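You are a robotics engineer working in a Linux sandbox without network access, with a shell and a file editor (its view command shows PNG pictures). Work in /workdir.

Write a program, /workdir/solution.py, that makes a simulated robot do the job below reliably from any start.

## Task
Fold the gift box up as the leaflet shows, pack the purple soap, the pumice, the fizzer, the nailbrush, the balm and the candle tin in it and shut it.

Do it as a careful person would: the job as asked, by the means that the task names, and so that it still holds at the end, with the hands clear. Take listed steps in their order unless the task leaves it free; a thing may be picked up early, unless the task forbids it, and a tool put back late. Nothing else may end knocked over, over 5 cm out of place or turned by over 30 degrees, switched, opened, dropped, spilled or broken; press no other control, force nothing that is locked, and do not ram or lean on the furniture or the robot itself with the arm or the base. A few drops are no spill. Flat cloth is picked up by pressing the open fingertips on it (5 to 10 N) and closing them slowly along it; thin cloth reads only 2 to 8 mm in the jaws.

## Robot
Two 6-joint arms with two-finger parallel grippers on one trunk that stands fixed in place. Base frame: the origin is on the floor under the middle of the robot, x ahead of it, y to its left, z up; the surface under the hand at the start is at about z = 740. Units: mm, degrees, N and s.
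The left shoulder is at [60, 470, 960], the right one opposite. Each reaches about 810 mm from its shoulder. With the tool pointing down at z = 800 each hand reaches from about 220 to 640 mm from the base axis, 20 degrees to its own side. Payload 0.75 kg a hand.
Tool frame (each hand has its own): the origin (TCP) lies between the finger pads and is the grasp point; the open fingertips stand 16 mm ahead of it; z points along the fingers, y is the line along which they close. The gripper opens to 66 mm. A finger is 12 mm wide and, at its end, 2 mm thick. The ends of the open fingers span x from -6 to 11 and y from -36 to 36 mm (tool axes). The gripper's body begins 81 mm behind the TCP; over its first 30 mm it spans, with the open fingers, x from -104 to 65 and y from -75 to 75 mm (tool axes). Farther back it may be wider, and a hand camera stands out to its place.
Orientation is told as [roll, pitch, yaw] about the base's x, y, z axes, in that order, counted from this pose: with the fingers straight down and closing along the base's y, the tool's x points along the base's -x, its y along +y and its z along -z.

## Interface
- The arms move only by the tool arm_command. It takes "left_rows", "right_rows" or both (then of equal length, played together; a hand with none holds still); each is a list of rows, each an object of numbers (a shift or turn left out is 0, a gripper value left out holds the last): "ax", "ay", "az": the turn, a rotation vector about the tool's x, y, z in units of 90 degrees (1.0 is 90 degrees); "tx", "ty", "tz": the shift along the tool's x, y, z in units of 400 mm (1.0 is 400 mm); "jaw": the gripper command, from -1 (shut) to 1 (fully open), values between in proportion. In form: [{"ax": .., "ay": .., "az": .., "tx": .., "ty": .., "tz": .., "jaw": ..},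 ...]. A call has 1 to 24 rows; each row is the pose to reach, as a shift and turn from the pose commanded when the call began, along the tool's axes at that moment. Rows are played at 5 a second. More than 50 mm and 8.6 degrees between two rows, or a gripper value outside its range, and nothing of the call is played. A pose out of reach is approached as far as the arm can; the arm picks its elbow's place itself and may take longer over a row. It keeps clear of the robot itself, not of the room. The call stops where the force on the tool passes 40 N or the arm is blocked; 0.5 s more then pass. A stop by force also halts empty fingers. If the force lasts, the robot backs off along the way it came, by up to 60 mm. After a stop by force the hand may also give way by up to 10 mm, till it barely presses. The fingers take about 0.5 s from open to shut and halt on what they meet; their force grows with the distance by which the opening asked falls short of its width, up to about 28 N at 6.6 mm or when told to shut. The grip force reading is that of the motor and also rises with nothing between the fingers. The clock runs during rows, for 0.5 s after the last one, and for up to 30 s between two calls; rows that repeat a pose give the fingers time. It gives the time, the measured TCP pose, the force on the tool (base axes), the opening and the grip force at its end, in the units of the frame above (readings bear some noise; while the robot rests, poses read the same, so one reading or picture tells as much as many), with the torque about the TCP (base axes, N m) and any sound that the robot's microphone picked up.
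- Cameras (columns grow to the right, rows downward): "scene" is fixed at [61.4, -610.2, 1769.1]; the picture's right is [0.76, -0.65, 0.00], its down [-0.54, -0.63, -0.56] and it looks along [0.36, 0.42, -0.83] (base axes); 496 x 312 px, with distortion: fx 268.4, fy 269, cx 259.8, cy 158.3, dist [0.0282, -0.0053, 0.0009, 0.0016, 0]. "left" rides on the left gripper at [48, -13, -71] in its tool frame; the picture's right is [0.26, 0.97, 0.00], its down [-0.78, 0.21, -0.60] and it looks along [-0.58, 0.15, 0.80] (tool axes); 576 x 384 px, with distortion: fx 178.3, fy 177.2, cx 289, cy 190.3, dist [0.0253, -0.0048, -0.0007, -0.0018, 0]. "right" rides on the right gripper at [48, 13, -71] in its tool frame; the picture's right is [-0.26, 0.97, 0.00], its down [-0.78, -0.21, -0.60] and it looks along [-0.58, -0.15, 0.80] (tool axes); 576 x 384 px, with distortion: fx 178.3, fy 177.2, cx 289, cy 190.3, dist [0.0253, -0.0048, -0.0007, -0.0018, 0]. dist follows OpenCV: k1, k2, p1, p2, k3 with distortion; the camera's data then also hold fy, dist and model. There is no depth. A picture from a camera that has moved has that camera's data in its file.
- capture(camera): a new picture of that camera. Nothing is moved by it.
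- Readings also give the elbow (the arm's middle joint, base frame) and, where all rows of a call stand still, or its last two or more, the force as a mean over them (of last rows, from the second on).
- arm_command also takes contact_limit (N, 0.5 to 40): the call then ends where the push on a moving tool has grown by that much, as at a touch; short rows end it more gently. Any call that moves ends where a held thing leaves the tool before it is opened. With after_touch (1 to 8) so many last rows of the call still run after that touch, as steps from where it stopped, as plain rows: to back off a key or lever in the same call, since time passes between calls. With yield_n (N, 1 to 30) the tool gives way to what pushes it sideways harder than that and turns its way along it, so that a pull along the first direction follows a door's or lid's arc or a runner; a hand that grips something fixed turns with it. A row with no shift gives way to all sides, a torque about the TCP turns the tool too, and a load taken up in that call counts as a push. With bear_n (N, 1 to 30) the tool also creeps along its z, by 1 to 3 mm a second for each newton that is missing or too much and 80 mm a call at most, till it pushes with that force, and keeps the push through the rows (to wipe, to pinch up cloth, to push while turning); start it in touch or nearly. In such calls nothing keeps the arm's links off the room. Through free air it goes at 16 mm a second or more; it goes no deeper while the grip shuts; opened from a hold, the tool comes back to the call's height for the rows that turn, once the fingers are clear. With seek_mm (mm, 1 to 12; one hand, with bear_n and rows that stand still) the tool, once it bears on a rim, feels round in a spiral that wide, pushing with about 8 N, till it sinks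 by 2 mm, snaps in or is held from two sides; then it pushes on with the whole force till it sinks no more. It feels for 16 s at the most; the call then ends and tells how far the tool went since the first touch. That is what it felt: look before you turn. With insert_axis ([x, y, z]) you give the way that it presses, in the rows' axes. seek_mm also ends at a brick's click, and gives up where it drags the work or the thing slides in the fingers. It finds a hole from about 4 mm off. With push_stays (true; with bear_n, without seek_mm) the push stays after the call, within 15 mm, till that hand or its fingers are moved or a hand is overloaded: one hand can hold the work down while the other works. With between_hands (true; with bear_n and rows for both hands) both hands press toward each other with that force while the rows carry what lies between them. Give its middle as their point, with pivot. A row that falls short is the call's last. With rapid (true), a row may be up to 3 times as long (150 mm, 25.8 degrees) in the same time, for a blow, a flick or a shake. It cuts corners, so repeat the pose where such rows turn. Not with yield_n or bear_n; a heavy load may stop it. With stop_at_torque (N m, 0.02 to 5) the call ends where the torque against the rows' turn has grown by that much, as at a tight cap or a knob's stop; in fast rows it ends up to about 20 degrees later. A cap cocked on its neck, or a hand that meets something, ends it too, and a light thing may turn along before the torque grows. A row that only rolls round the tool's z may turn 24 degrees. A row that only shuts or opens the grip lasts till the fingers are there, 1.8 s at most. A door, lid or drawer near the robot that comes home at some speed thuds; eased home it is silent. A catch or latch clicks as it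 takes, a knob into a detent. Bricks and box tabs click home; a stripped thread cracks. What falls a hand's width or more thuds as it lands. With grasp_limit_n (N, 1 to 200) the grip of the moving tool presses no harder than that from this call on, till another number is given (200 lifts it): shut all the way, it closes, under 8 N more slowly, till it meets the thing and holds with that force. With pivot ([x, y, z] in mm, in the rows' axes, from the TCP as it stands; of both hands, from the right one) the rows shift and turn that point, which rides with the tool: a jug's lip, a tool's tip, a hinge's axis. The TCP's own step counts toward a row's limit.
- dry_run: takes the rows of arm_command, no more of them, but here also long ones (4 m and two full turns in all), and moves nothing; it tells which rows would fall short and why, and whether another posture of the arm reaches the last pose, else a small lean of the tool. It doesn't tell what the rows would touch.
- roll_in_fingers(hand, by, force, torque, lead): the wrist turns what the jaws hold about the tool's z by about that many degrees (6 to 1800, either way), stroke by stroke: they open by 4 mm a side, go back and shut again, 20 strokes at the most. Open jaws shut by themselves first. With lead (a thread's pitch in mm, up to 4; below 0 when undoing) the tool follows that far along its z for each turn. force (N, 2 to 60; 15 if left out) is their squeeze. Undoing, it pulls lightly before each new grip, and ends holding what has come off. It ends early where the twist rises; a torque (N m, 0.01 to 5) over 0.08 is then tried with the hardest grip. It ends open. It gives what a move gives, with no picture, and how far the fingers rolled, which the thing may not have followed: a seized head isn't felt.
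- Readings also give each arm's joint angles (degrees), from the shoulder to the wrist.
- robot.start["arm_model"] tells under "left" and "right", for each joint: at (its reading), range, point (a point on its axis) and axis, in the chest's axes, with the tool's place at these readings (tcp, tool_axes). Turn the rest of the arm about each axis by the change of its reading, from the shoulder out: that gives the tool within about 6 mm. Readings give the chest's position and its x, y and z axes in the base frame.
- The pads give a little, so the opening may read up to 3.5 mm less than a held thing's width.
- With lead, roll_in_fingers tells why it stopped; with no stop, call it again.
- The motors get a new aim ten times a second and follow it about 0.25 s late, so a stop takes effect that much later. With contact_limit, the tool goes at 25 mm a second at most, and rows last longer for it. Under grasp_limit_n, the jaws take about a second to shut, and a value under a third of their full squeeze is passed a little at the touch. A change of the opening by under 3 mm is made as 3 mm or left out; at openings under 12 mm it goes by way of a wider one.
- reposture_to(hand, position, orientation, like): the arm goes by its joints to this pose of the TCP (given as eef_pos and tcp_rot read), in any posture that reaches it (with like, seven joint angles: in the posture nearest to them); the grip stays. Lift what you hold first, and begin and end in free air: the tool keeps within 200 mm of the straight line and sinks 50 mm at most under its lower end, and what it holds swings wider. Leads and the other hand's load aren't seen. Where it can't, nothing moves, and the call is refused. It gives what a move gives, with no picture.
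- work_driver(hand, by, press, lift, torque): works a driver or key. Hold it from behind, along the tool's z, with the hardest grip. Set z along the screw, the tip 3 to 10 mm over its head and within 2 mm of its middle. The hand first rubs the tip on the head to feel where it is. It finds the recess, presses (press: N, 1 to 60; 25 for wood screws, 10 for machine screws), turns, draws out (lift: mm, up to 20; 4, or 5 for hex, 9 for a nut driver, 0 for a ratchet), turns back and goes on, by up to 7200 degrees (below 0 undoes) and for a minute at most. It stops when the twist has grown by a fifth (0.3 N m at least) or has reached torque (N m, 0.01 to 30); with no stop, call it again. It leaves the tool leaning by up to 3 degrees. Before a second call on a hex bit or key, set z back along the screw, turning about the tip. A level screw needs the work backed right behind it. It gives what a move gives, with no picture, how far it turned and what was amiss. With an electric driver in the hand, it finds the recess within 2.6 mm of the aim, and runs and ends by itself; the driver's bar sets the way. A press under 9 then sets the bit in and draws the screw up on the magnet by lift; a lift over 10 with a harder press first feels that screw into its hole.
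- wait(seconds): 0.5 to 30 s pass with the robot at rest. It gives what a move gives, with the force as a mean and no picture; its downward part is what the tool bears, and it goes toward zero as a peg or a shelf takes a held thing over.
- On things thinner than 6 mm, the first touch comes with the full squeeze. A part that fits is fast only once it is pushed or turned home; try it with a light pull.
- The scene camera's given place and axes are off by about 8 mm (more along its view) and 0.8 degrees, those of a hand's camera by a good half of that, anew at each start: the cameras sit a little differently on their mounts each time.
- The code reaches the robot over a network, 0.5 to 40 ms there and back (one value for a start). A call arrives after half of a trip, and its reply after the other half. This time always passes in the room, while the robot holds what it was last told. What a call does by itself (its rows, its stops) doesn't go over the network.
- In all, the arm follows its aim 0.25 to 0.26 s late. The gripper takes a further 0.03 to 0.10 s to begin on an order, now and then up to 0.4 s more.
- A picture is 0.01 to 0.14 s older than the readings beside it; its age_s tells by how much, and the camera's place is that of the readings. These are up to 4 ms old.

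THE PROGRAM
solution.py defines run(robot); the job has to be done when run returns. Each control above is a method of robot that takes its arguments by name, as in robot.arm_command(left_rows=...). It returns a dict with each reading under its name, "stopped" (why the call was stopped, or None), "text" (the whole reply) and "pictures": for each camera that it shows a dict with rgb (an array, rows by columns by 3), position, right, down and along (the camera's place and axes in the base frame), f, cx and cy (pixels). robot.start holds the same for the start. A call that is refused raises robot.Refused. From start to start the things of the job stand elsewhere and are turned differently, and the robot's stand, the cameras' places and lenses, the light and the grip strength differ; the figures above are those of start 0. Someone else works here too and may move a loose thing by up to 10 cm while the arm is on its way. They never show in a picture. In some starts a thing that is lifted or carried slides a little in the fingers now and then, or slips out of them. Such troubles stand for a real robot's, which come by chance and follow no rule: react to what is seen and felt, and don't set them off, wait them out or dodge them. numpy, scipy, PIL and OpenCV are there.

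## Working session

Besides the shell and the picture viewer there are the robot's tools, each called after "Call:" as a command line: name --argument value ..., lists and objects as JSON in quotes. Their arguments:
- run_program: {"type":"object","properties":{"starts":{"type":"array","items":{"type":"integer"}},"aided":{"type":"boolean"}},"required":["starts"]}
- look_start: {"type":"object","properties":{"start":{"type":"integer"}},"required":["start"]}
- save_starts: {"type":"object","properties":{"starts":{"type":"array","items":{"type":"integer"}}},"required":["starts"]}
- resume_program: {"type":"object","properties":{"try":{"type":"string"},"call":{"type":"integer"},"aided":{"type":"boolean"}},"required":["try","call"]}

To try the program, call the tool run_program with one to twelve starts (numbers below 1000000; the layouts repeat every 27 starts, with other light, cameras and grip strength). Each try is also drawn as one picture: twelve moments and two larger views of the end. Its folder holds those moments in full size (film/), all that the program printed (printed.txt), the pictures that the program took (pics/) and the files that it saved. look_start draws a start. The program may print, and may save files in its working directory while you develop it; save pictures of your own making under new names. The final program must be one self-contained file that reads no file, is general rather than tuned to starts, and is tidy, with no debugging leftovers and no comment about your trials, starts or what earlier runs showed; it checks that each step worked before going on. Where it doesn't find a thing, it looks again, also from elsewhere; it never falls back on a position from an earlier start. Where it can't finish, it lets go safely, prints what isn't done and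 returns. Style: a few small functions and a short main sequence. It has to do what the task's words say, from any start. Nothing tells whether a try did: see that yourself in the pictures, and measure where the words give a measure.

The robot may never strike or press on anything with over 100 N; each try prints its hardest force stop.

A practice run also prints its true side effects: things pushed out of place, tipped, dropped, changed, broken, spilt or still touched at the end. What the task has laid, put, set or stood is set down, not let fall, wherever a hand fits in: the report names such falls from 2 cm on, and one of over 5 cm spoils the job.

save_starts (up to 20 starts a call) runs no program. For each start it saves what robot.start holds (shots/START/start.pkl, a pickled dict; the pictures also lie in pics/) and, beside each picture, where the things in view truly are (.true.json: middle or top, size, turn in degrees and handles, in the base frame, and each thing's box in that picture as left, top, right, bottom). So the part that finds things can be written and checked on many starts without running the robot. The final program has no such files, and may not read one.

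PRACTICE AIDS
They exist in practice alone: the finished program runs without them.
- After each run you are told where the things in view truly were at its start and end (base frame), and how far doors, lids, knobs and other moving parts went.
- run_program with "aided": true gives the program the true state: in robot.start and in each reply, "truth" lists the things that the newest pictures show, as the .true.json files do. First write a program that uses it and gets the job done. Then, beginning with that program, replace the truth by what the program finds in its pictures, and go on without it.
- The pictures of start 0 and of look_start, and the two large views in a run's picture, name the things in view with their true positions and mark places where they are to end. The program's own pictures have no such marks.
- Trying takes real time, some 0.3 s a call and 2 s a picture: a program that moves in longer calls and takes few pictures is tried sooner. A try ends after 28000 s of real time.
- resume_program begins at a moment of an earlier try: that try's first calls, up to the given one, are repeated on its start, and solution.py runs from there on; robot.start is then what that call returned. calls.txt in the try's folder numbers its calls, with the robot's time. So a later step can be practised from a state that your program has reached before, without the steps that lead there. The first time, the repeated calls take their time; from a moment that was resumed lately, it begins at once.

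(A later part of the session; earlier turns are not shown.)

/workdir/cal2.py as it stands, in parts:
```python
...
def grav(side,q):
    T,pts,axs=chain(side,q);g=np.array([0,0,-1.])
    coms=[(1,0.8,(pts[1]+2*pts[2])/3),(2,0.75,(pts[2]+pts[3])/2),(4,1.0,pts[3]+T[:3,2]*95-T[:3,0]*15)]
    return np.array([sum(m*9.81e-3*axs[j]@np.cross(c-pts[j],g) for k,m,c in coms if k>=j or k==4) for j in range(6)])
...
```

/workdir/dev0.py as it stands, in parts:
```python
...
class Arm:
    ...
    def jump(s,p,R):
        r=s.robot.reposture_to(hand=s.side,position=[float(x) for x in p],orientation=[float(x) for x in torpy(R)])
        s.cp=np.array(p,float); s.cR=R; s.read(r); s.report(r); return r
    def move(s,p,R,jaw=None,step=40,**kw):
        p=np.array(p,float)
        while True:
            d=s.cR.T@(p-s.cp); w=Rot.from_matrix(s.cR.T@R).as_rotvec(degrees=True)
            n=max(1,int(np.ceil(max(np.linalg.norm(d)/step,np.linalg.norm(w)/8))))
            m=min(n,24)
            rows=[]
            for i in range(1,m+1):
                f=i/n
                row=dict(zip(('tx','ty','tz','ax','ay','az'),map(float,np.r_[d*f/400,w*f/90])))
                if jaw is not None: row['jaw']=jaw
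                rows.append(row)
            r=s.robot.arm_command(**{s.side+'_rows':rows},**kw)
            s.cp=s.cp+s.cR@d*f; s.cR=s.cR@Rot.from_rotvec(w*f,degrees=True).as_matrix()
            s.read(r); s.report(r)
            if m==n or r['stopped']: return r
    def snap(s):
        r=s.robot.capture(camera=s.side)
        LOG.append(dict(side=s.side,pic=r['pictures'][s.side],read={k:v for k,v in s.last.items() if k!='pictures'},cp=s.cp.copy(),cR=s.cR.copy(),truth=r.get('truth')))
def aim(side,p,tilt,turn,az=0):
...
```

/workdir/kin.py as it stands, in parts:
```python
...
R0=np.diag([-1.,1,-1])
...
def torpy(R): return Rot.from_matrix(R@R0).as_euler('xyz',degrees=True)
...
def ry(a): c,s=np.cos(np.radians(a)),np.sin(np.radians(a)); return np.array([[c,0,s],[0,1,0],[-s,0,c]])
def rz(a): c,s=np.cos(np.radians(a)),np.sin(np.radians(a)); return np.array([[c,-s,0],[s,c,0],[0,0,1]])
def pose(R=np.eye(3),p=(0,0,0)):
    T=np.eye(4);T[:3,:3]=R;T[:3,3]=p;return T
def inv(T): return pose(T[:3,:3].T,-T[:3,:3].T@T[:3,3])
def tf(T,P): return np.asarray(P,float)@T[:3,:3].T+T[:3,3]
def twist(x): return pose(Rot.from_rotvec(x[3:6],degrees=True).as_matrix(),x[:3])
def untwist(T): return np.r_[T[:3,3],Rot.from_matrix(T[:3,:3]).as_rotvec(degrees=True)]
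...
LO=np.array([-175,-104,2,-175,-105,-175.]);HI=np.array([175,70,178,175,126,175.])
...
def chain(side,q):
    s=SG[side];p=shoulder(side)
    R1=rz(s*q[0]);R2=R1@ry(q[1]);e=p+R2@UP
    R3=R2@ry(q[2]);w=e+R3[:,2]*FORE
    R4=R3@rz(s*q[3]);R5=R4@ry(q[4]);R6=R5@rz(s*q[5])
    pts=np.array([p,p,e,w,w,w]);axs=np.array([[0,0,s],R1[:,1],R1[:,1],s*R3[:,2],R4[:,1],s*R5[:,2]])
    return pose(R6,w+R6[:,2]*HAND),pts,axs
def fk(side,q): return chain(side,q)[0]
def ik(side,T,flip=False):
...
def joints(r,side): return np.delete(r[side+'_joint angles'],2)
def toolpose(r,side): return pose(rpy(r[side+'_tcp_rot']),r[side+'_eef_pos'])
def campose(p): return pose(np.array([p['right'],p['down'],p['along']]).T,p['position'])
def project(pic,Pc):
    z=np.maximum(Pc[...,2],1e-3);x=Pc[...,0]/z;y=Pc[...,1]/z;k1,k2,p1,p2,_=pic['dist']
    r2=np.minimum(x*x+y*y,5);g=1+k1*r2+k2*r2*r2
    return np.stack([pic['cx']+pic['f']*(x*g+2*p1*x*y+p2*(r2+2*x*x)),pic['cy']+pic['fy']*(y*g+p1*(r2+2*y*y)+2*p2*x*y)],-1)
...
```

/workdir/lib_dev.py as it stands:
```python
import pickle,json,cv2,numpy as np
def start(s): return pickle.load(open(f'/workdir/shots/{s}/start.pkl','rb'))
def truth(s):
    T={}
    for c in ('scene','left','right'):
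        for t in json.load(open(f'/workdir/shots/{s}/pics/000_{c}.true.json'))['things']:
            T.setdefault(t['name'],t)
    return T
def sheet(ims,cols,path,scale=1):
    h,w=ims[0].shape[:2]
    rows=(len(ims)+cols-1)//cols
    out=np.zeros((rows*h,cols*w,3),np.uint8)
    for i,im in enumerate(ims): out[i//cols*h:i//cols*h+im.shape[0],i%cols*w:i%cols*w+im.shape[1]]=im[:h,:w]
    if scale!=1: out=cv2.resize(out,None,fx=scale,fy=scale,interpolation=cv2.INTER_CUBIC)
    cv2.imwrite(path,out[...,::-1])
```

Call:
run_program --starts '[0,5]'

```text
start 0: the program ran to its end; ended at 220 s after 134 calls; force stops 0; side effects: none; picture: runs/006_start0/film.png
truly, at the start (base frame, mm): gift box middle [390.0, 13.0, 741.0], turned 12.0 degrees; purple soap middle [550.0, 255.0, 750.0], turned 81.0 degrees; gift box inside top [389.0, 14.0, 743.0], turned 12.0 degrees; pumice middle [572.0, 496.0, 750.0], turned 145.0 degrees; fizzer middle [681.0, -171.0, 749.0], turned 29.0 degrees; nailbrush middle [674.0, -369.0, 751.0], turned 100.0 degrees; balm middle [423.0, 543.0, 749.0], turned 128.0 degrees; candle tin middle [529.0, -372.0, 749.0], turned -107.0 degrees; gift box left back ear middle [256.0, 104.0, 741.0], turned to 0.0 degrees (shut 90.0, open 0.0); gift box back wall middle [365.0, 127.0, 741.0], turned to -0.0 degrees (shut 90.0, open 0.0); gift box left lid wing middle [242.0, 219.0, 741.0], turned to 0.0 degrees (shut 90.0, open 0.0); gift box left side middle [280.0, -11.0, 741.0], turned to 0.0 degrees (shut 90.0, open 0.0); gift box lid middle [342.0, 237.0, 741.0], turned to 0.0 degrees (shut 90.0, open 0.0); gift box right back ear middle [475.0, 150.0, 741.0], turned to 0.0 degrees (shut 90.0, open 0.0); gift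 box right lid wing middle [441.0, 261.0, 741.0], turned to 0.0 degrees (shut 90.0, open 0.0); gift box lid flap middle [320.0, 342.0, 741.0], turned to 0.0 degrees (shut 90.0, open 0.0)
truly, at the end (base frame, mm): gift box middle [390.0, 13.0, 741.0], turned 12.0 degrees; purple soap middle [550.0, 255.0, 750.0], turned 81.0 degrees; gift box inside top [389.0, 14.0, 743.0], turned 12.0 degrees; fizzer middle [681.0, -171.0, 749.0], turned 29.0 degrees; nailbrush middle [674.0, -369.0, 751.0], turned 100.0 degrees; balm middle [423.0, 543.0, 749.0], turned 128.0 degrees; candle tin middle [529.0, -372.0, 749.0], turned -107.0 degrees; gift box inner wall middle [426.0, -158.0, 741.0], turned to 0.0 degrees (shut 90.0, open 0.0); gift box right lid wing middle [441.0, 261.0, 741.0], turned to 0.0 degrees (shut 90.0, open 0.0); gift box right back ear middle [475.0, 150.0, 741.0], turned to 0.0 degrees (shut 90.0, open 0.0); gift box wall top middle [420.0, -130.0, 741.0], turned to -0.0 degrees (shut 90.0, open 0.0); gift box front wall middle [414.0, -102.0, 741.0], turned to -0.0 degrees (shut 90.0, open 0.0); gift box lid middle [342.0, 237.0, 741.0], turned to 0.0 degrees (shut 90.0, open 0.0); gift box left front ear middle [304.0, -126.0, 741.0], turned to -0.0 degrees (shut 90.0, open 0.0); gift box back wall middle [365.0, 127.0, 741.0], turned to -0.0 degrees (shut 90.0, open 0.0); gift box right side middle [499.0, 36.0, 741.0], turned to 0.0 degrees (shut 90.0, open 0.0)
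truly, parts that move: gift box left back ear turns from 90 (shut) to 0 (open) degrees: 0 at the start, 0 to 0 on the way, 0 at the end; gift box back wall turns from 90 (shut) to 0 (open) degrees: -0 at the start, -0 to -0 on the way, -0 at the end; gift box left lid wing turns from 90 (shut) to 0 (open) degrees: 0 at the start, 0 to 0 on the way, 0 at the end; gift box left side turns from 90 (shut) to 0 (open) degrees: 0 at the start, 0 to 0 on the way, 0 at the end; gift box lid turns from 90 (shut) to 0 (open) degrees: 0 at the start, 0 to 0 on the way, 0 at the end; gift box right back ear turns from 90 (shut) to 0 (open) degrees: 0 at the start, 0 to 0 on the way, 0 at the end; gift box right lid wing turns from 90 (shut) to 0 (open) degrees: 0 at the start, 0 to 0 on the way, 0 at the end; gift box lid flap turns from 90 (shut) to 0 (open) degrees: 0 at the start, 0 to 0 on the way, 0 at the end

start 5: the program ran to its end; ended at 223 s after 134 calls; force stops 0; side effects: none; picture: runs/006_start5/film.png
truly, at the start (base frame, mm): gift box middle [377.0, -16.0, 741.0], turned 29.0 degrees; purple soap middle [510.0, 285.0, 750.0], turned 171.0 degrees; gift box inside top [376.0, -14.0, 743.0], turned 29.0 degrees; pumice middle [414.0, 361.0, 750.0], turned 137.0 degrees; fizzer middle [418.0, -518.0, 749.0], turned -70.0 degrees; nailbrush middle [401.0, -311.0, 751.0], turned 23.0 degrees; balm middle [616.0, 198.0, 749.0], turned 84.0 degrees; candle tin middle [506.0, -274.0, 749.0], turned 169.0 degrees; gift box back wall middle [321.0, 87.0, 741.0], turned to -0.0 degrees (shut 90.0, open 0.0); gift box right back ear middle [419.0, 141.0, 741.0], turned to 0.0 degrees (shut 90.0, open 0.0); gift box lid middle [267.0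, 185.0, 741.0], turned to -0.0 degrees (shut 90.0, open 0.0); gift box left back ear middle [223.0, 33.0, 741.0], turned to 0.0 degrees (shut 90.0, open 0.0); gift box right lid wing middle [354.0, 237.0, 741.0], turned to 0.0 degrees (shut 90.0, open 0.0); gift box right side middle [475.0, 38.0, 741.0], turned to 0.0 degrees (shut 90.0, open 0.0); gift box left lid wing middle [176.0, 139.0, 741.0], turned to 0.0 degrees (shut 90.0, open 0.0); gift box left front ear middle [335.0, -173.0, 741.0], turned to -0.0 degrees (shut 90.0, open 0.0)
truly, at the end (base frame, mm): gift box middle [377.0, -16.0, 741.0], turned 29.0 degrees; purple soap middle [510.0, 285.0, 750.0], turned 171.0 degrees; gift box inside top [376.0, -14.0, 743.0], turned 29.0 degrees; pumice middle [414.0, 361.0, 750.0], turned 137.0 degrees; fizzer middle [418.0, -518.0, 749.0], turned -70.0 degrees; nailbrush middle [401.0, -311.0, 751.0], turned 23.0 degrees; balm middle [616.0, 198.0, 749.0], turned 84.0 degrees; candle tin middle [506.0, -274.0, 749.0], turned 169.0 degrees; gift box inner wall middle [461.0, -169.0, 741.0], turned to -0.0 degrees (shut 90.0, open 0.0); gift box wall top middle [447.0, -144.0, 741.0], turned to -0.0 degrees (shut 90.0, open 0.0); gift box left front ear middle [335.0, -173.0, 741.0], turned to -0.0 degrees (shut 90.0, open 0.0); gift box front wall middle [433.0, -118.0, 741.0], turned to -0.0 degrees (shut 90.0, open 0.0); gift box right back ear middle [419.0, 141.0, 741.0], turned to 0.0 degrees (shut 90.0, open 0.0); gift box right lid wing middle [354.0, 237.0, 741.0], turned to 0.0 degrees (shut 90.0, open 0.0); gift box right side middle [475.0, 38.0, 741.0], turned to 0.0 degrees (shut 90.0, open 0.0); gift box right front ear middle [532.0, -65.0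, 741.0], turned to -0.0 degrees (shut 90.0, open 0.0)
truly, parts that move: gift box back wall turns from 90 (shut) to 0 (open) degrees: -0 at the start, -0 to -0 on the way, -0 at the end; gift box right back ear turns from 90 (shut) to 0 (open) degrees: 0 at the start, 0 to 0 on the way, 0 at the end; gift box lid turns from 90 (shut) to 0 (open) degrees: -0 at the start, -0 to -0 on the way, -0 at the end; gift box left back ear turns from 90 (shut) to 0 (open) degrees: 0 at the start, 0 to 0 on the way, 0 at the end; gift box right lid wing turns from 90 (shut) to 0 (open) degrees: 0 at the start, 0 to 0 on the way, 0 at the end; gift box right side turns from 90 (shut) to 0 (open) degrees: 0 at the start, 0 to 0 on the way, 0 at the end; gift box left lid wing turns from 90 (shut) to 0 (open) degrees: 0 at the start, 0 to 0 on the way, 0 at the end; gift box left front ear turns from 90 (shut) to 0 (open) degrees: -0 at the start, -0 to -0 on the way, -0 at the end
```

```bash
cd /workdir; cat > id1.py <<'E'
from lib_dev import *
from kin import *
from cal2 import grav
from scipy.optimize import least_squares
np.set_printoptions(precision=2,suppress=True,linewidth=170)
img=np.full((4*220,6*250,3),255,np.uint8);row=0
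for run in ('006_start0','006_start5'):
  L=pickle.load(open('runs/%s/log.pkl'%run,'rb'))
  for side in ('left','right'):
    qc=np.array([e['q'][side] for e in L]);qm=np.array([ik(side,toolpose(e['r'],side)) for e in L]);qj=np.array([joints(e['r'],side) for e in L])
    G=np.array([grav(side,q) for q in qm]);tau=[]
    for e,q in zip(L,qm):
        T,p,a=chain(side,q);tau.append(np.cross(a,(T[:3,3]-p)/1e3)@e['r'][side+'_ft_force']+a@e['r'][side+'_torque'])
    tau=np.array(tau);E=qm-qc
    print(run,side,'drift',np.std([joints(e['r2'],side)-joints(e['r'],side) for e in L if e['r2']],0),'noise',np.std(qm-qj,0))
    for j in range(6):
        A=np.c_[tau[:,j],G[:,j],np.ones(len(E))];x=np.linalg.lstsq(A,E[:,j],rcond=None)[0]
        def sim(p):
            c=qc[1:,j]+p[0]+p[1]*G[1:,j];h=p[2]+p[3]*abs(G[1:,j])
            return np.clip(qm[:-1,j],c-h,c+h)-qm[1:,j]
        r=least_squares(lambda p:np.r_[sim(p),p[[1,3]]*.1],[0,0,.3,0])
        print('  j',j,'deg/Nm %.2f g %.2f c %.2f res %.2f'%(*x,np.std(A@x-E[:,j])),'| play',r.x,'res %.3f'%np.std(r.fun),'G %.1f..%.1f'%(G[:,j].min(),G[:,j].max()))
        cv2.line(img,(j*250,row*220+110),(j*250+250,row*220+110),(200,200,200));cv2.line(img,(j*250+125,row*220),(j*250+125,row*220+220),(200,200,200))
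        for k in range(1,len(E)):
            d=qm[k,j]-qm[k-1,j]
            cv2.circle(img,(int(j*250+125+np.arcsinh(d*2)*30),int(row*220+110-E[k,j]*50)),2,{2:(0,0,255),5:(0,160,0),10:(255,0,0)}[L[k]['n']],-1)
    row+=1
cv2.imwrite('v/a.png',img)
E
python3 id1.py
```

```text
006_start0 left drift [0.04 0.08 0.1  0.14 0.08 0.09] noise [0.04 0.03 0.05 0.07 0.06 0.09]
  j 0 deg/Nm 0.06 g 0.00 c 0.00 res 0.15 | play [0.01 0.   0.09 0.  ] res 0.121 G 0.0..0.0
  j 1 deg/Nm 0.44 g 0.24 c -0.70 res 0.46 | play [0.17 0.11 0.07 0.09] res 0.108 G 4.1..7.8
  j 2 deg/Nm 0.27 g 0.11 c -0.00 res 0.21 | play [-0.24  0.17  0.24  0.05] res 0.165 G 2.6..4.5
  j 3 deg/Nm 0.43 g 0.51 c 0.02 res 0.31 | play [0.02 0.6  0.14 0.51] res 0.248 G -0.4..0.1
  j 4 deg/Nm 0.07 g 0.15 c 0.09 res 0.28 | play [ 0.01  0.16  0.27 -0.13] res 0.195 G -0.2..0.6
  j 5 deg/Nm 0.86 g 0.86 c -0.02 res 0.35 | play [-0.01  0.4   0.11  0.63] res 0.325 G -0.1..0.1
006_start0 right drift [0.03 0.05 0.08 0.07 0.05 0.04] noise [0.04 0.03 0.04 0.07 0.05 0.09]
  j 0 deg/Nm 0.02 g 0.00 c -0.02 res 0.15 | play [-0.   0.   0.1  0. ] res 0.115 G 0.0..0.0
  j 1 deg/Nm 0.42 g 0.29 c -1.08 res 0.51 | play [-0.18  0.16  0.1   0.08] res 0.119 G 4.4..8.5
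  j 2 deg/Nm 0.24 g 0.06 c 0.16 res 0.22 | play [0.08 0.08 0.11 0.09] res 0.167 G 3.0..4.4
  j 3 deg/Nm 0.58 g 0.23 c -0.04 res 0.28 | play [-0.07  0.27  0.19  0.  ] res 0.236 G -0.5..0.1
  j 4 deg/Nm -0.02 g 0.49 c -0.02 res 0.27 | play [-0.01  0.33  0.18  0.01] res 0.202 G -0.2..0.6
  j 5 deg/Nm 0.69 g 3.02 c -0.02 res 0.34 | play [-0.    1.76  0.1   2.96] res 0.278 G -0.1..0.1
006_start5 left drift [0.02 0.04 0.08 0.07 0.11 0.04] noise [0.03 0.04 0.04 0.07 0.05 0.09]
  j 0 deg/Nm 0.20 g 0.00 c 0.00 res 0.16 | play [0.01 0.   0.12 0.  ] res 0.125 G 0.0..0.0
  j 1 deg/Nm 0.54 g 0.25 c -0.81 res 0.38 | play [-0.06  0.15 -0.03  0.1 ] res 0.116 G 4.1..7.8
  j 2 deg/Nm 0.25 g 0.13 c -0.10 res 0.24 | play [-0.27  0.17  0.13  0.05] res 0.199 G 2.6..4.5
  j 3 deg/Nm 0.54 g 0.32 c -0.01 res 0.33 | play [-0.04  0.31  0.18  0.27] res 0.263 G -0.4..0.1
  j 4 deg/Nm 0.09 g 0.20 c 0.03 res 0.31 | play [-0.09  0.28  0.33 -0.23] res 0.222 G -0.2..0.6
  j 5 deg/Nm -0.21 g -0.07 c -0.01 res 0.33 | play [ 0.02 -0.41  0.12  0.85] res 0.294 G -0.1..0.1
006_start5 right drift [0.02 0.06 0.07 0.09 0.09 0.03] noise [0.04 0.04 0.05 0.07 0.05 0.08]
  j 0 deg/Nm 0.12 g 0.00 c -0.03 res 0.14 | play [-0.02  0.    0.1   0.  ] res 0.109 G 0.0..0.0
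  j 1 deg/Nm 0.40 g 0.31 c -1.21 res 0.55 | play [0.04 0.13 0.04 0.1 ] res 0.101 G 4.4..8.5
  j 2 deg/Nm 0.28 g 0.06 c 0.19 res 0.21 | play [0.12 0.08 0.38 0.03] res 0.176 G 3.0..4.4
  j 3 deg/Nm 0.18 g 0.31 c -0.01 res 0.28 | play [-0.04  0.28  0.18 -0.04] res 0.217 G -0.5..0.1
  j 4 deg/Nm -0.04 g 0.57 c -0.08 res 0.29 | play [-0.04  0.29  0.22  0.02] res 0.205 G -0.2..0.6
  j 5 deg/Nm 1.24 g 1.65 c 0.02 res 0.31 | play [ 0.05  0.69  0.15 -0.3 ] res 0.283 G -0.1..0.1
```

View /workdir/v/a.png

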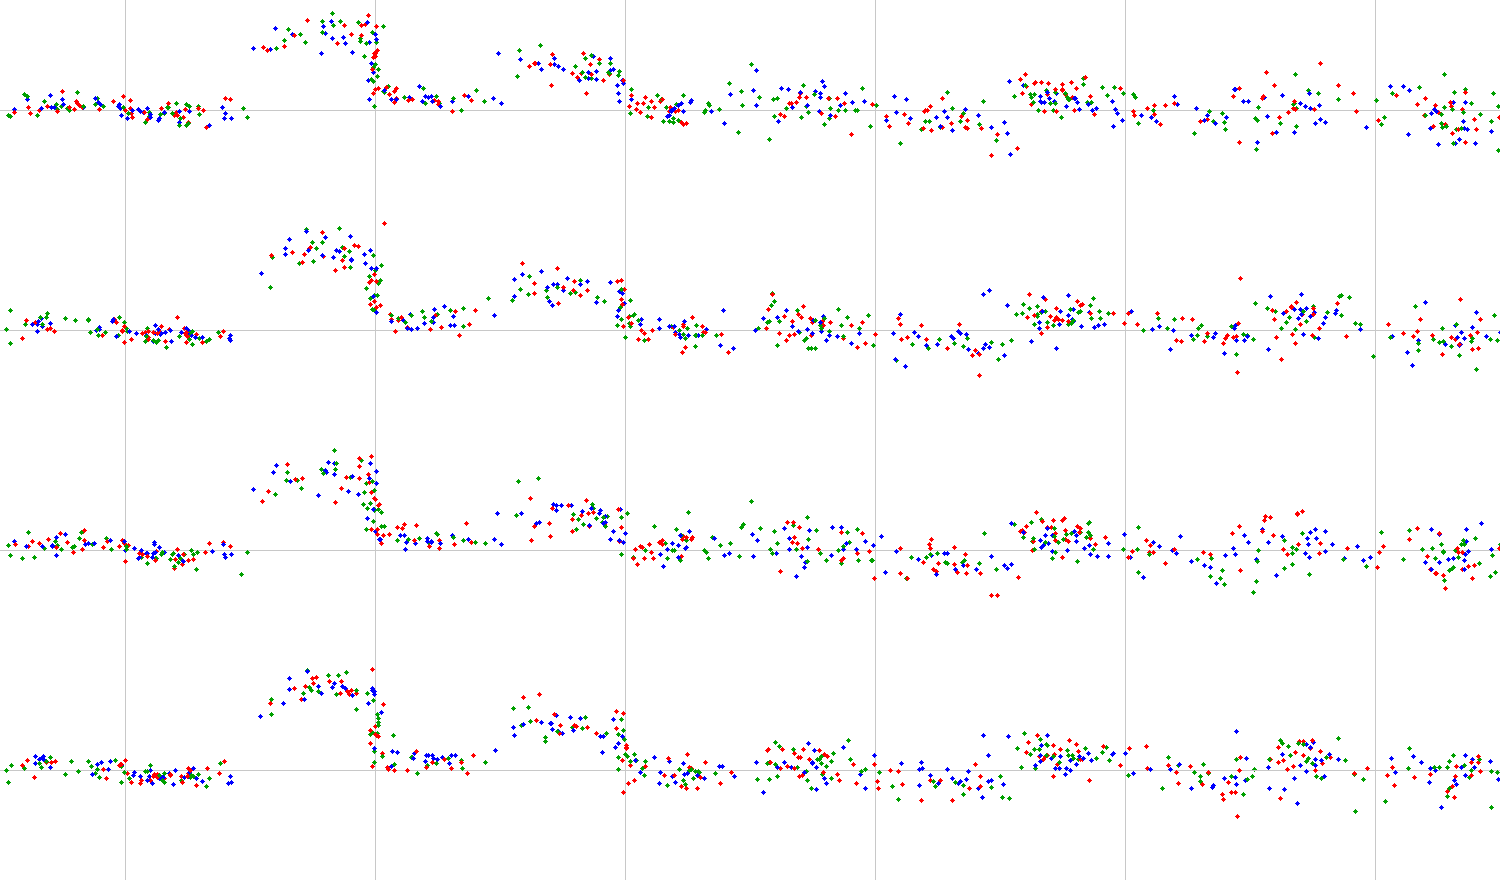

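```bash
cd /workdir; cat > mot.py <<'E'
import pickle,os
from kin import *
def gravity(side,q):
    T,pts,axs=chain(side,q)
    coms=[(1,0.8,(pts[1]+2*pts[2])/3),(2,0.75,(pts[2]+pts[3])/2),(5,1.0,pts[3]+T[:3,2]*95-T[:3,0]*15)]
    g=np.zeros(6)
    for k,m,c in coms:
        d=c-pts[:k+1]; g[:k+1]+=m*9.81e-3*(axs[:k+1,1]*d[:,0]-axs[:k+1,0]*d[:,1])
    return g
SAG=np.array([0,.14,.11,.3,.3,0]);PLAY0=np.array([.1,.05,.2,.18,.22,.12]);PLAY1=np.array([0,.09,.06,0,0,0])
TIP=16.
def between(A,B,f):
    d=untwist(inv(A)@B)
    return pose(A[:3,:3]@Rot.from_rotvec(d[3:]*f,degrees=True).as_matrix(),A[:3,3]+(B[:3,3]-A[:3,3])*f)
class Arm:
    def __init__(s,side,r):
        s.side=side;s.off=np.zeros(6);s.flex=np.zeros(6);s.read(r);s.cmd=toolpose(r,side);s.aim=s.q.copy();s.way=np.zeros(6);s.jaw=66.
    def read(s,r):
        q=joints(r,s.side);s.q=q+np.clip(ik(s.side,toolpose(r,s.side),q[4]<0)-q,-.2,.2) if abs(q[4])>10 and q[2]>20 else q
        s.force=np.array(r[s.side+'_ft_force']);s.width=r[s.side+'_width']
    def true(s,q): return fk(s.side,q+s.off+s.flex*gravity(s.side,q))
    def now(s): return s.true(s.q)
    def goal(s): return s.true(s.aim)
    def solve(s,T):
        q=ik(s.side,T)
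        if q is None: raise ValueError('out of reach %s %s'%(s.side,T[:3,3]))
        q=q-s.off-s.flex*gravity(s.side,q)
        if (q<LO+2).any() or (q>HI-2).any() or q[2]<22: raise ValueError('joint limit %s %s %s'%(s.side,T[:3,3],q))
        return q
    def line(s,Ts,step=10,turn=4):
        A=s.goal();out=[]
        for B in Ts:
            d=untwist(inv(A)@B);n=int(np.ceil(max(np.linalg.norm(d[:3])/step,np.linalg.norm(d[3:])/turn,1e-3)))
            out+=[s.solve(between(A,B,k/n)) for k in range(1,n+1)];A=B
        return out
    def swing(s,T,step=35):
        q=s.solve(T);n=1
        while True:
            qs=[s.aim+(q-s.aim)*k/n for k in range(n+1)];Ts=[fk(s.side,x) for x in qs]
            d=np.array([untwist(inv(a)@b) for a,b in zip(Ts,Ts[1:])])
            f=max(np.linalg.norm(d[:,:3],axis=1).max()/step,np.linalg.norm(d[:,3:],axis=1).max()/7)
            if f<=1: return qs[1:]
            n=max(n+1,int(n*f))
    def command(s,q):
        g=gravity(s.side,q);return fk(s.side,q-SAG*g+s.way*(PLAY0+PLAY1*abs(g)))
    def commands(s,qs):
        out=[]
        for q in qs:
            d=q-s.aim;way=np.where(abs(d)>.01,np.sign(d),s.way);flip=(abs(way-s.way)[1:3]>.5).any();s.way=way
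            if flip: out.append((s.command(s.aim),s.aim))
            s.aim=q;out.append((s.command(q),q))
        return out
class Rig:
    def __init__(s,robot):
        s.robot=robot;s.arm={k:Arm(k,robot.start) for k in ('left','right')};s.calls=0;s.log=[];s.last=robot.start
    def call(s,name,**kw):
        r=getattr(s.robot,name)(**kw);s.calls+=1
        if 'clock' in r:
            s.last=r
            for a in s.arm.values(): a.read(r)
        if r.get('truth'): s.truth={t['name'].replace('gift box ',''):t for t in r['truth']}
        return r
    def jump(s,side,T):
        a=s.arm[side];q=a.solve(T);T=fk(side,q)
        s.call('reposture_to',hand=side,position=T[:3,3].tolist(),orientation=torpy(T[:3,:3]).tolist());a.cmd=T;a.aim=q
    def play(s,paths,jaw={},**kw):
        cmds={k:[c for c,_ in s.arm[k].commands(v)] or [s.arm[k].cmd] for k,v in paths.items()};n=max(map(len,cmds.values()))
        for k in jaw: s.arm[k].jaw=jaw[k]
        for i in range(0,n,24):
            rows={}
            for k,c in cmds.items():
                a=s.arm[k];part=[c[min(j,len(c)-1)] for j in range(i,min(i+24,n))]
                rows[k+'_rows']=[dict(zip(('tx','ty','tz','ax','ay','az'),(untwist(inv(a.cmd)@t)/[400,400,400,90,90,90]).tolist()),jaw=a.jaw/33-1) for t in part]
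                a.cmd=part[-1]
            r=s.call('arm_command',**rows,**kw)
            if r['stopped'] or 'short' in r['text']: print('STOP',r['stopped'],[l for l in r['text'].split('\n') if not l.startswith(('left_','right_','chest','clock'))]); return r
        return r
    def snap(s,cam,tag=''):
        r=s.call('capture',camera=cam);pic=r['pictures'][cam]
        s.log.append(dict(cam=cam,pic=pic,tag=tag,call=s.calls,read={k:v for k,v in s.last.items() if k not in('pictures','truth')},truth=r.get('truth'),true={k:a.now() for k,a in s.arm.items()}))
        return pic
    def save(s): pickle.dump(s.log,open('log.pkl','wb'))
def hand(p,az,tilt,y=None,roll=0):
    """tool pose: z leaning by tilt toward azimuth az, rolled about z"""
    return pose(rz(az)@ry(-tilt)@R0@rz(roll),p)
E
cat > solution.py <<'E'
import sys; sys.path.insert(0,'/workdir')
from mot import *
def run(robot):
    g=Rig(robot);L,R=g.arm['left'],g.arm['right']
    L.off=np.array([.2,.2,-.6,-.6,-.1,-2]);L.flex=np.array([0,0,.2,-.3,-.2,0]);R.off=np.array([-1.5,-.1,-.9,4.2,-.4,-1.8]);R.flex=np.array([0,0,.5,-.3,.1,0])
    g.jump('left',hand([400,200,950],-40,0));g.jump('right',hand([400,-300,950],30,20))
    g.play({'left':L.swing(hand([400,120,900],-45,0,roll=-160)),'right':R.swing(hand([330,-60,990],65,45))})
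    for roll in range(-160,161,20):
        g.play({'left':L.swing(hand([400,120,900],-45,0,roll=roll))});g.snap('right','turn')
        print(roll,untwist(inv(L.goal())@L.now()).round(1))
    g.play({'left':L.swing(hand([400,120,830],-45,0,roll=45)),'right':R.swing(hand([330,-260,990],45,20))})
    for w in (66,50,33,16,0):
        g.play({'left':[L.aim]*4,'right':[R.aim]*4},jaw={'left':w,'right':w});g.snap('left','jaw');g.snap('right','jaw');print(w,L.width,R.width)
    g.save()
E
```

```text
(no output)
```

Call:
run_program --starts '[0]'

```text
start 0: the program ran to its end; ended at 40 s after 53 calls; force stops 0; side effects: none; picture: runs/007_start0/film.png
truly, at the start (base frame, mm): gift box middle [390.0, 13.0, 741.0], turned 12.0 degrees; purple soap middle [550.0, 255.0, 750.0], turned 81.0 degrees; gift box inside top [389.0, 14.0, 743.0], turned 12.0 degrees; pumice middle [572.0, 496.0, 750.0], turned 145.0 degrees; fizzer middle [681.0, -171.0, 749.0], turned 29.0 degrees; nailbrush middle [674.0, -369.0, 751.0], turned 100.0 degrees; balm middle [423.0, 543.0, 749.0], turned 128.0 degrees; candle tin middle [529.0, -372.0, 749.0], turned -107.0 degrees; gift box left back ear middle [256.0, 104.0, 741.0], turned to 0.0 degrees (shut 90.0, open 0.0); gift box back wall middle [365.0, 127.0, 741.0], turned to -0.0 degrees (shut 90.0, open 0.0); gift box left lid wing middle [242.0, 219.0, 741.0], turned to 0.0 degrees (shut 90.0, open 0.0); gift box left side middle [280.0, -11.0, 741.0], turned to 0.0 degrees (shut 90.0, open 0.0); gift box lid middle [342.0, 237.0, 741.0], turned to 0.0 degrees (shut 90.0, open 0.0); gift box right back ear middle [475.0, 150.0, 741.0], turned to 0.0 degrees (shut 90.0, open 0.0); gift box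 right lid wing middle [441.0, 261.0, 741.0], turned to 0.0 degrees (shut 90.0, open 0.0); gift box lid flap middle [320.0, 342.0, 741.0], turned to 0.0 degrees (shut 90.0, open 0.0)
truly, at the end (base frame, mm): gift box middle [390.0, 13.0, 741.0], turned 12.0 degrees; purple soap middle [550.0, 255.0, 750.0], turned 81.0 degrees; gift box inside top [389.0, 14.0, 743.0], turned 12.0 degrees; pumice middle [572.0, 496.0, 750.0], turned 145.0 degrees; fizzer middle [681.0, -171.0, 749.0], turned 29.0 degrees; nailbrush middle [674.0, -369.0, 751.0], turned 100.0 degrees; balm middle [423.0, 543.0, 749.0], turned 128.0 degrees; candle tin middle [529.0, -372.0, 749.0], turned -107.0 degrees; gift box back wall middle [365.0, 127.0, 741.0], turned to -0.0 degrees (shut 90.0, open 0.0); gift box right back ear middle [475.0, 150.0, 741.0], turned to 0.0 degrees (shut 90.0, open 0.0); gift box lid middle [342.0, 237.0, 741.0], turned to 0.0 degrees (shut 90.0, open 0.0); gift box right side middle [499.0, 36.0, 741.0], turned to 0.0 degrees (shut 90.0, open 0.0); gift box left back ear middle [256.0, 104.0, 741.0], turned to 0.0 degrees (shut 90.0, open 0.0); gift box right lid wing middle [441.0, 261.0, 741.0], turned to 0.0 degrees (shut 90.0, open 0.0); gift box left side middle [280.0, -11.0, 741.0], turned to 0.0 degrees (shut 90.0, open 0.0); gift box left lid wing middle [242.0, 219.0, 741.0], turned to 0.0 degrees (shut 90.0, open 0.0)
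truly, parts that move: gift box left back ear turns from 90 (shut) to 0 (open) degrees: 0 at the start, 0 to 0 on the way, 0 at the end; gift box back wall turns from 90 (shut) to 0 (open) degrees: -0 at the start, -0 to -0 on the way, -0 at the end; gift box left lid wing turns from 90 (shut) to 0 (open) degrees: 0 at the start, 0 to 0 on the way, 0 at the end; gift box left side turns from 90 (shut) to 0 (open) degrees: 0 at the start, 0 to 0 on the way, 0 at the end; gift box lid turns from 90 (shut) to 0 (open) degrees: 0 at the start, 0 to 0 on the way, 0 at the end; gift box right back ear turns from 90 (shut) to 0 (open) degrees: 0 at the start, 0 to 0 on the way, 0 at the end; gift box right lid wing turns from 90 (shut) to 0 (open) degrees: 0 at the start, 0 to 0 on the way, 0 at the end; gift box lid flap turns from 90 (shut) to 0 (open) degrees: 0 at the start, 0 to 0 on the way, 0 at the end
-160 [ 0.7  0.5 -0.5  0.2  0.1  0.1]
-140 [ 1.4 -0.2  0.3  0.2  0.  -0.2]
-120 [ 1.2 -0.6  0.2  0.2 -0.1  0.2]
-100 [ 1.1 -1.7  0.4  0.4 -0.1 -0. ]
-80 [ 0.4 -1.9  0.3  0.2 -0.2 -0. ]
-60 [-0.4 -2.   0.4  0.2 -0.3  0.2]
-40 [-1.1 -1.9  0.4  0.2 -0.4  0.1]
-20 [-1.1 -1.2  0.4 -0.1 -0.2 -0. ]
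0 [-1.8 -0.9  0.4 -0.1 -0.3  0.1]
20 [-2.2 -0.1  0.4 -0.2 -0.3  0.2]
40 [-2.5  0.8  0.4 -0.3 -0.3 -0. ]
60 [-2.   1.5  0.4 -0.3 -0.2 -0.1]
80 [-1.5  2.6  0.1 -0.5 -0.1 -0.2]
100 [-0.6  2.9  0.2 -0.5  0.1  0.2]
120 [ 0.3  2.4  0.1 -0.2  0.2  0.1]
140 [ 1.1  2.   0.2 -0.1  0.2 -0. ]
160 [1.8 1.4 0.1 0.  0.3 0.3]
66 66.0 66.0
50 50.0 50.0
33 33.0 33.0
16 16.0 16.0
0 0.0 0.0
```

```bash
cd /workdir; cat runs/007_start0/printed.txt | cut -c1-200| tail -8; python3 -c "
from lib_dev import *
L=pickle.load(open('runs/007_start0/log.pkl','rb'))
sheet([cv2.rotate(e['pic']['rgb'],cv2.ROTATE_180) for e in L[:17:2]],3,'v/a.png')
"
```

```text
120 [ 0.3  2.4  0.1 -0.2  0.2  0.1]
140 [ 1.1  2.   0.2 -0.1  0.2 -0. ]
160 [1.8 1.4 0.1 0.  0.3 0.3]
66 66.0 66.0
50 50.0 50.0
33 33.0 33.0
16 16.0 16.0
0 0.0 0.0
```

View /workdir/v/a.png

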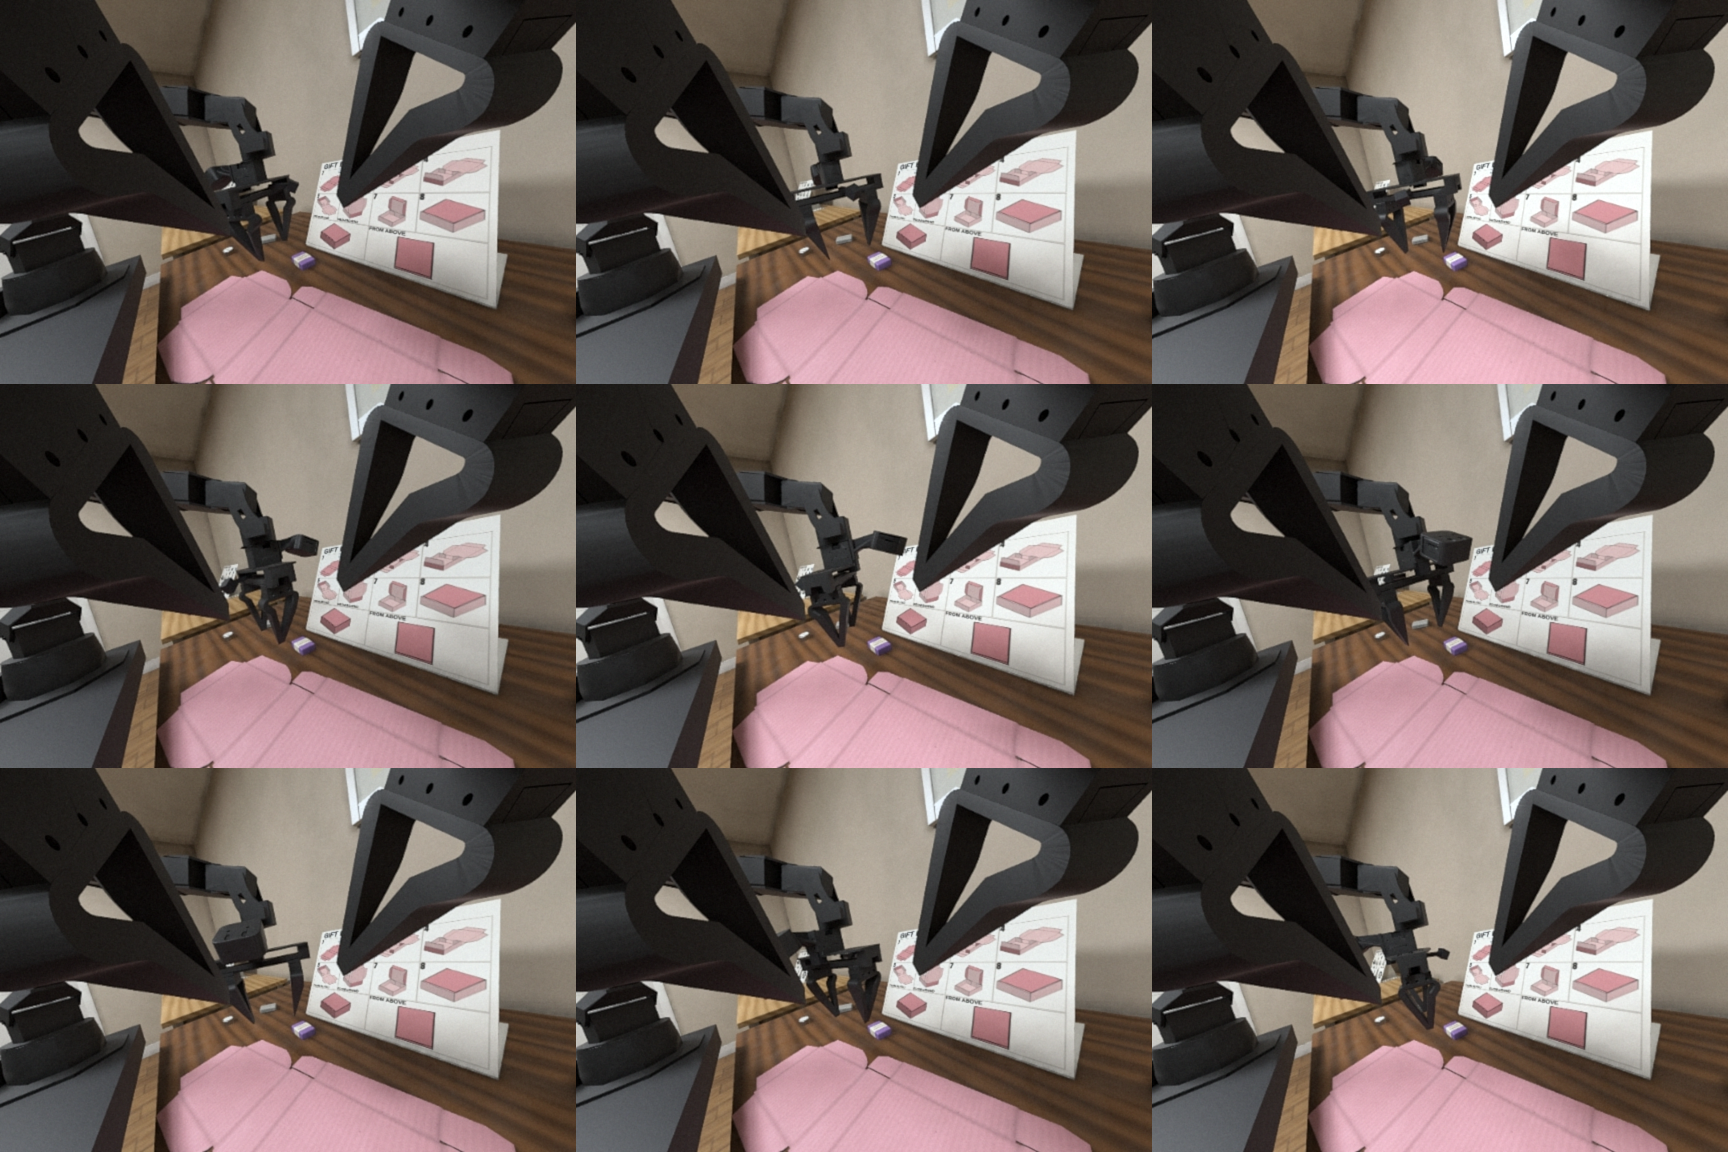

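```bash
cd /workdir; cat > shape1.py <<'E'
from lib_dev import *
from kin import *
L=pickle.load(open('runs/007_start0/log.pkl','rb'))
ims=[]
for i in (2,6,7,11):
    e=L[i];Tr=e['true']['right'];C=Tr@twist([6.1,.9,-3.8,-.7,-.4,0])@inv(toolpose(e['read'],'right'))@campose(e['pic']);T=e['true']['left']
    c=tf(inv(T),C[:3,3]);print(i,c.round(0))
    k=3.2;a=np.arange(-130,130,1/k);z=np.arange(-200,40,1/k);A,Z=np.meshgrid(a,z)
    P=np.stack([0*A,A,Z] if abs(c[0])>abs(c[1]) else [A,0*A,Z],-1)
    px=project(e['pic'],tf(inv(C)@T,P)).astype(np.float32)
    im=cv2.remap(e['pic']['rgb'],px[...,0],px[...,1],cv2.INTER_CUBIC);im=(255*(im/255.)**.55).astype(np.uint8)
    for u in range(-120,130,20): cv2.line(im,(int((u+130)*k),0),(int((u+130)*k),3000),(0,255,0) if u==0 else (0,120,0),1);cv2.putText(im,str(u),(int((u+130)*k),12),0,.4,(255,0,0),1)
    for v in range(-200,40,20): y=int((v+200)*k);cv2.line(im,(0,y),(900,y),(0,255,0) if v==0 else (0,120,0),1);cv2.putText(im,str(v),(2,y-2),0,.4,(255,0,0),1)
    ims.append(im)
sheet(ims,2,'v/a.png')
sheet([cv2.rotate((255*(e['pic']['rgb']/255.)**.5).astype(np.uint8),cv2.ROTATE_180) for e in (L[17],L[21],L[23],L[25])],2,'v/b.png',1.4)
E
python3 shape1.py
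```

```text
2 [ 278.   51. -106.]
6 [  99. -264. -106.]
7 [   3. -281. -106.]
11 [-276.  -53. -105.]
```

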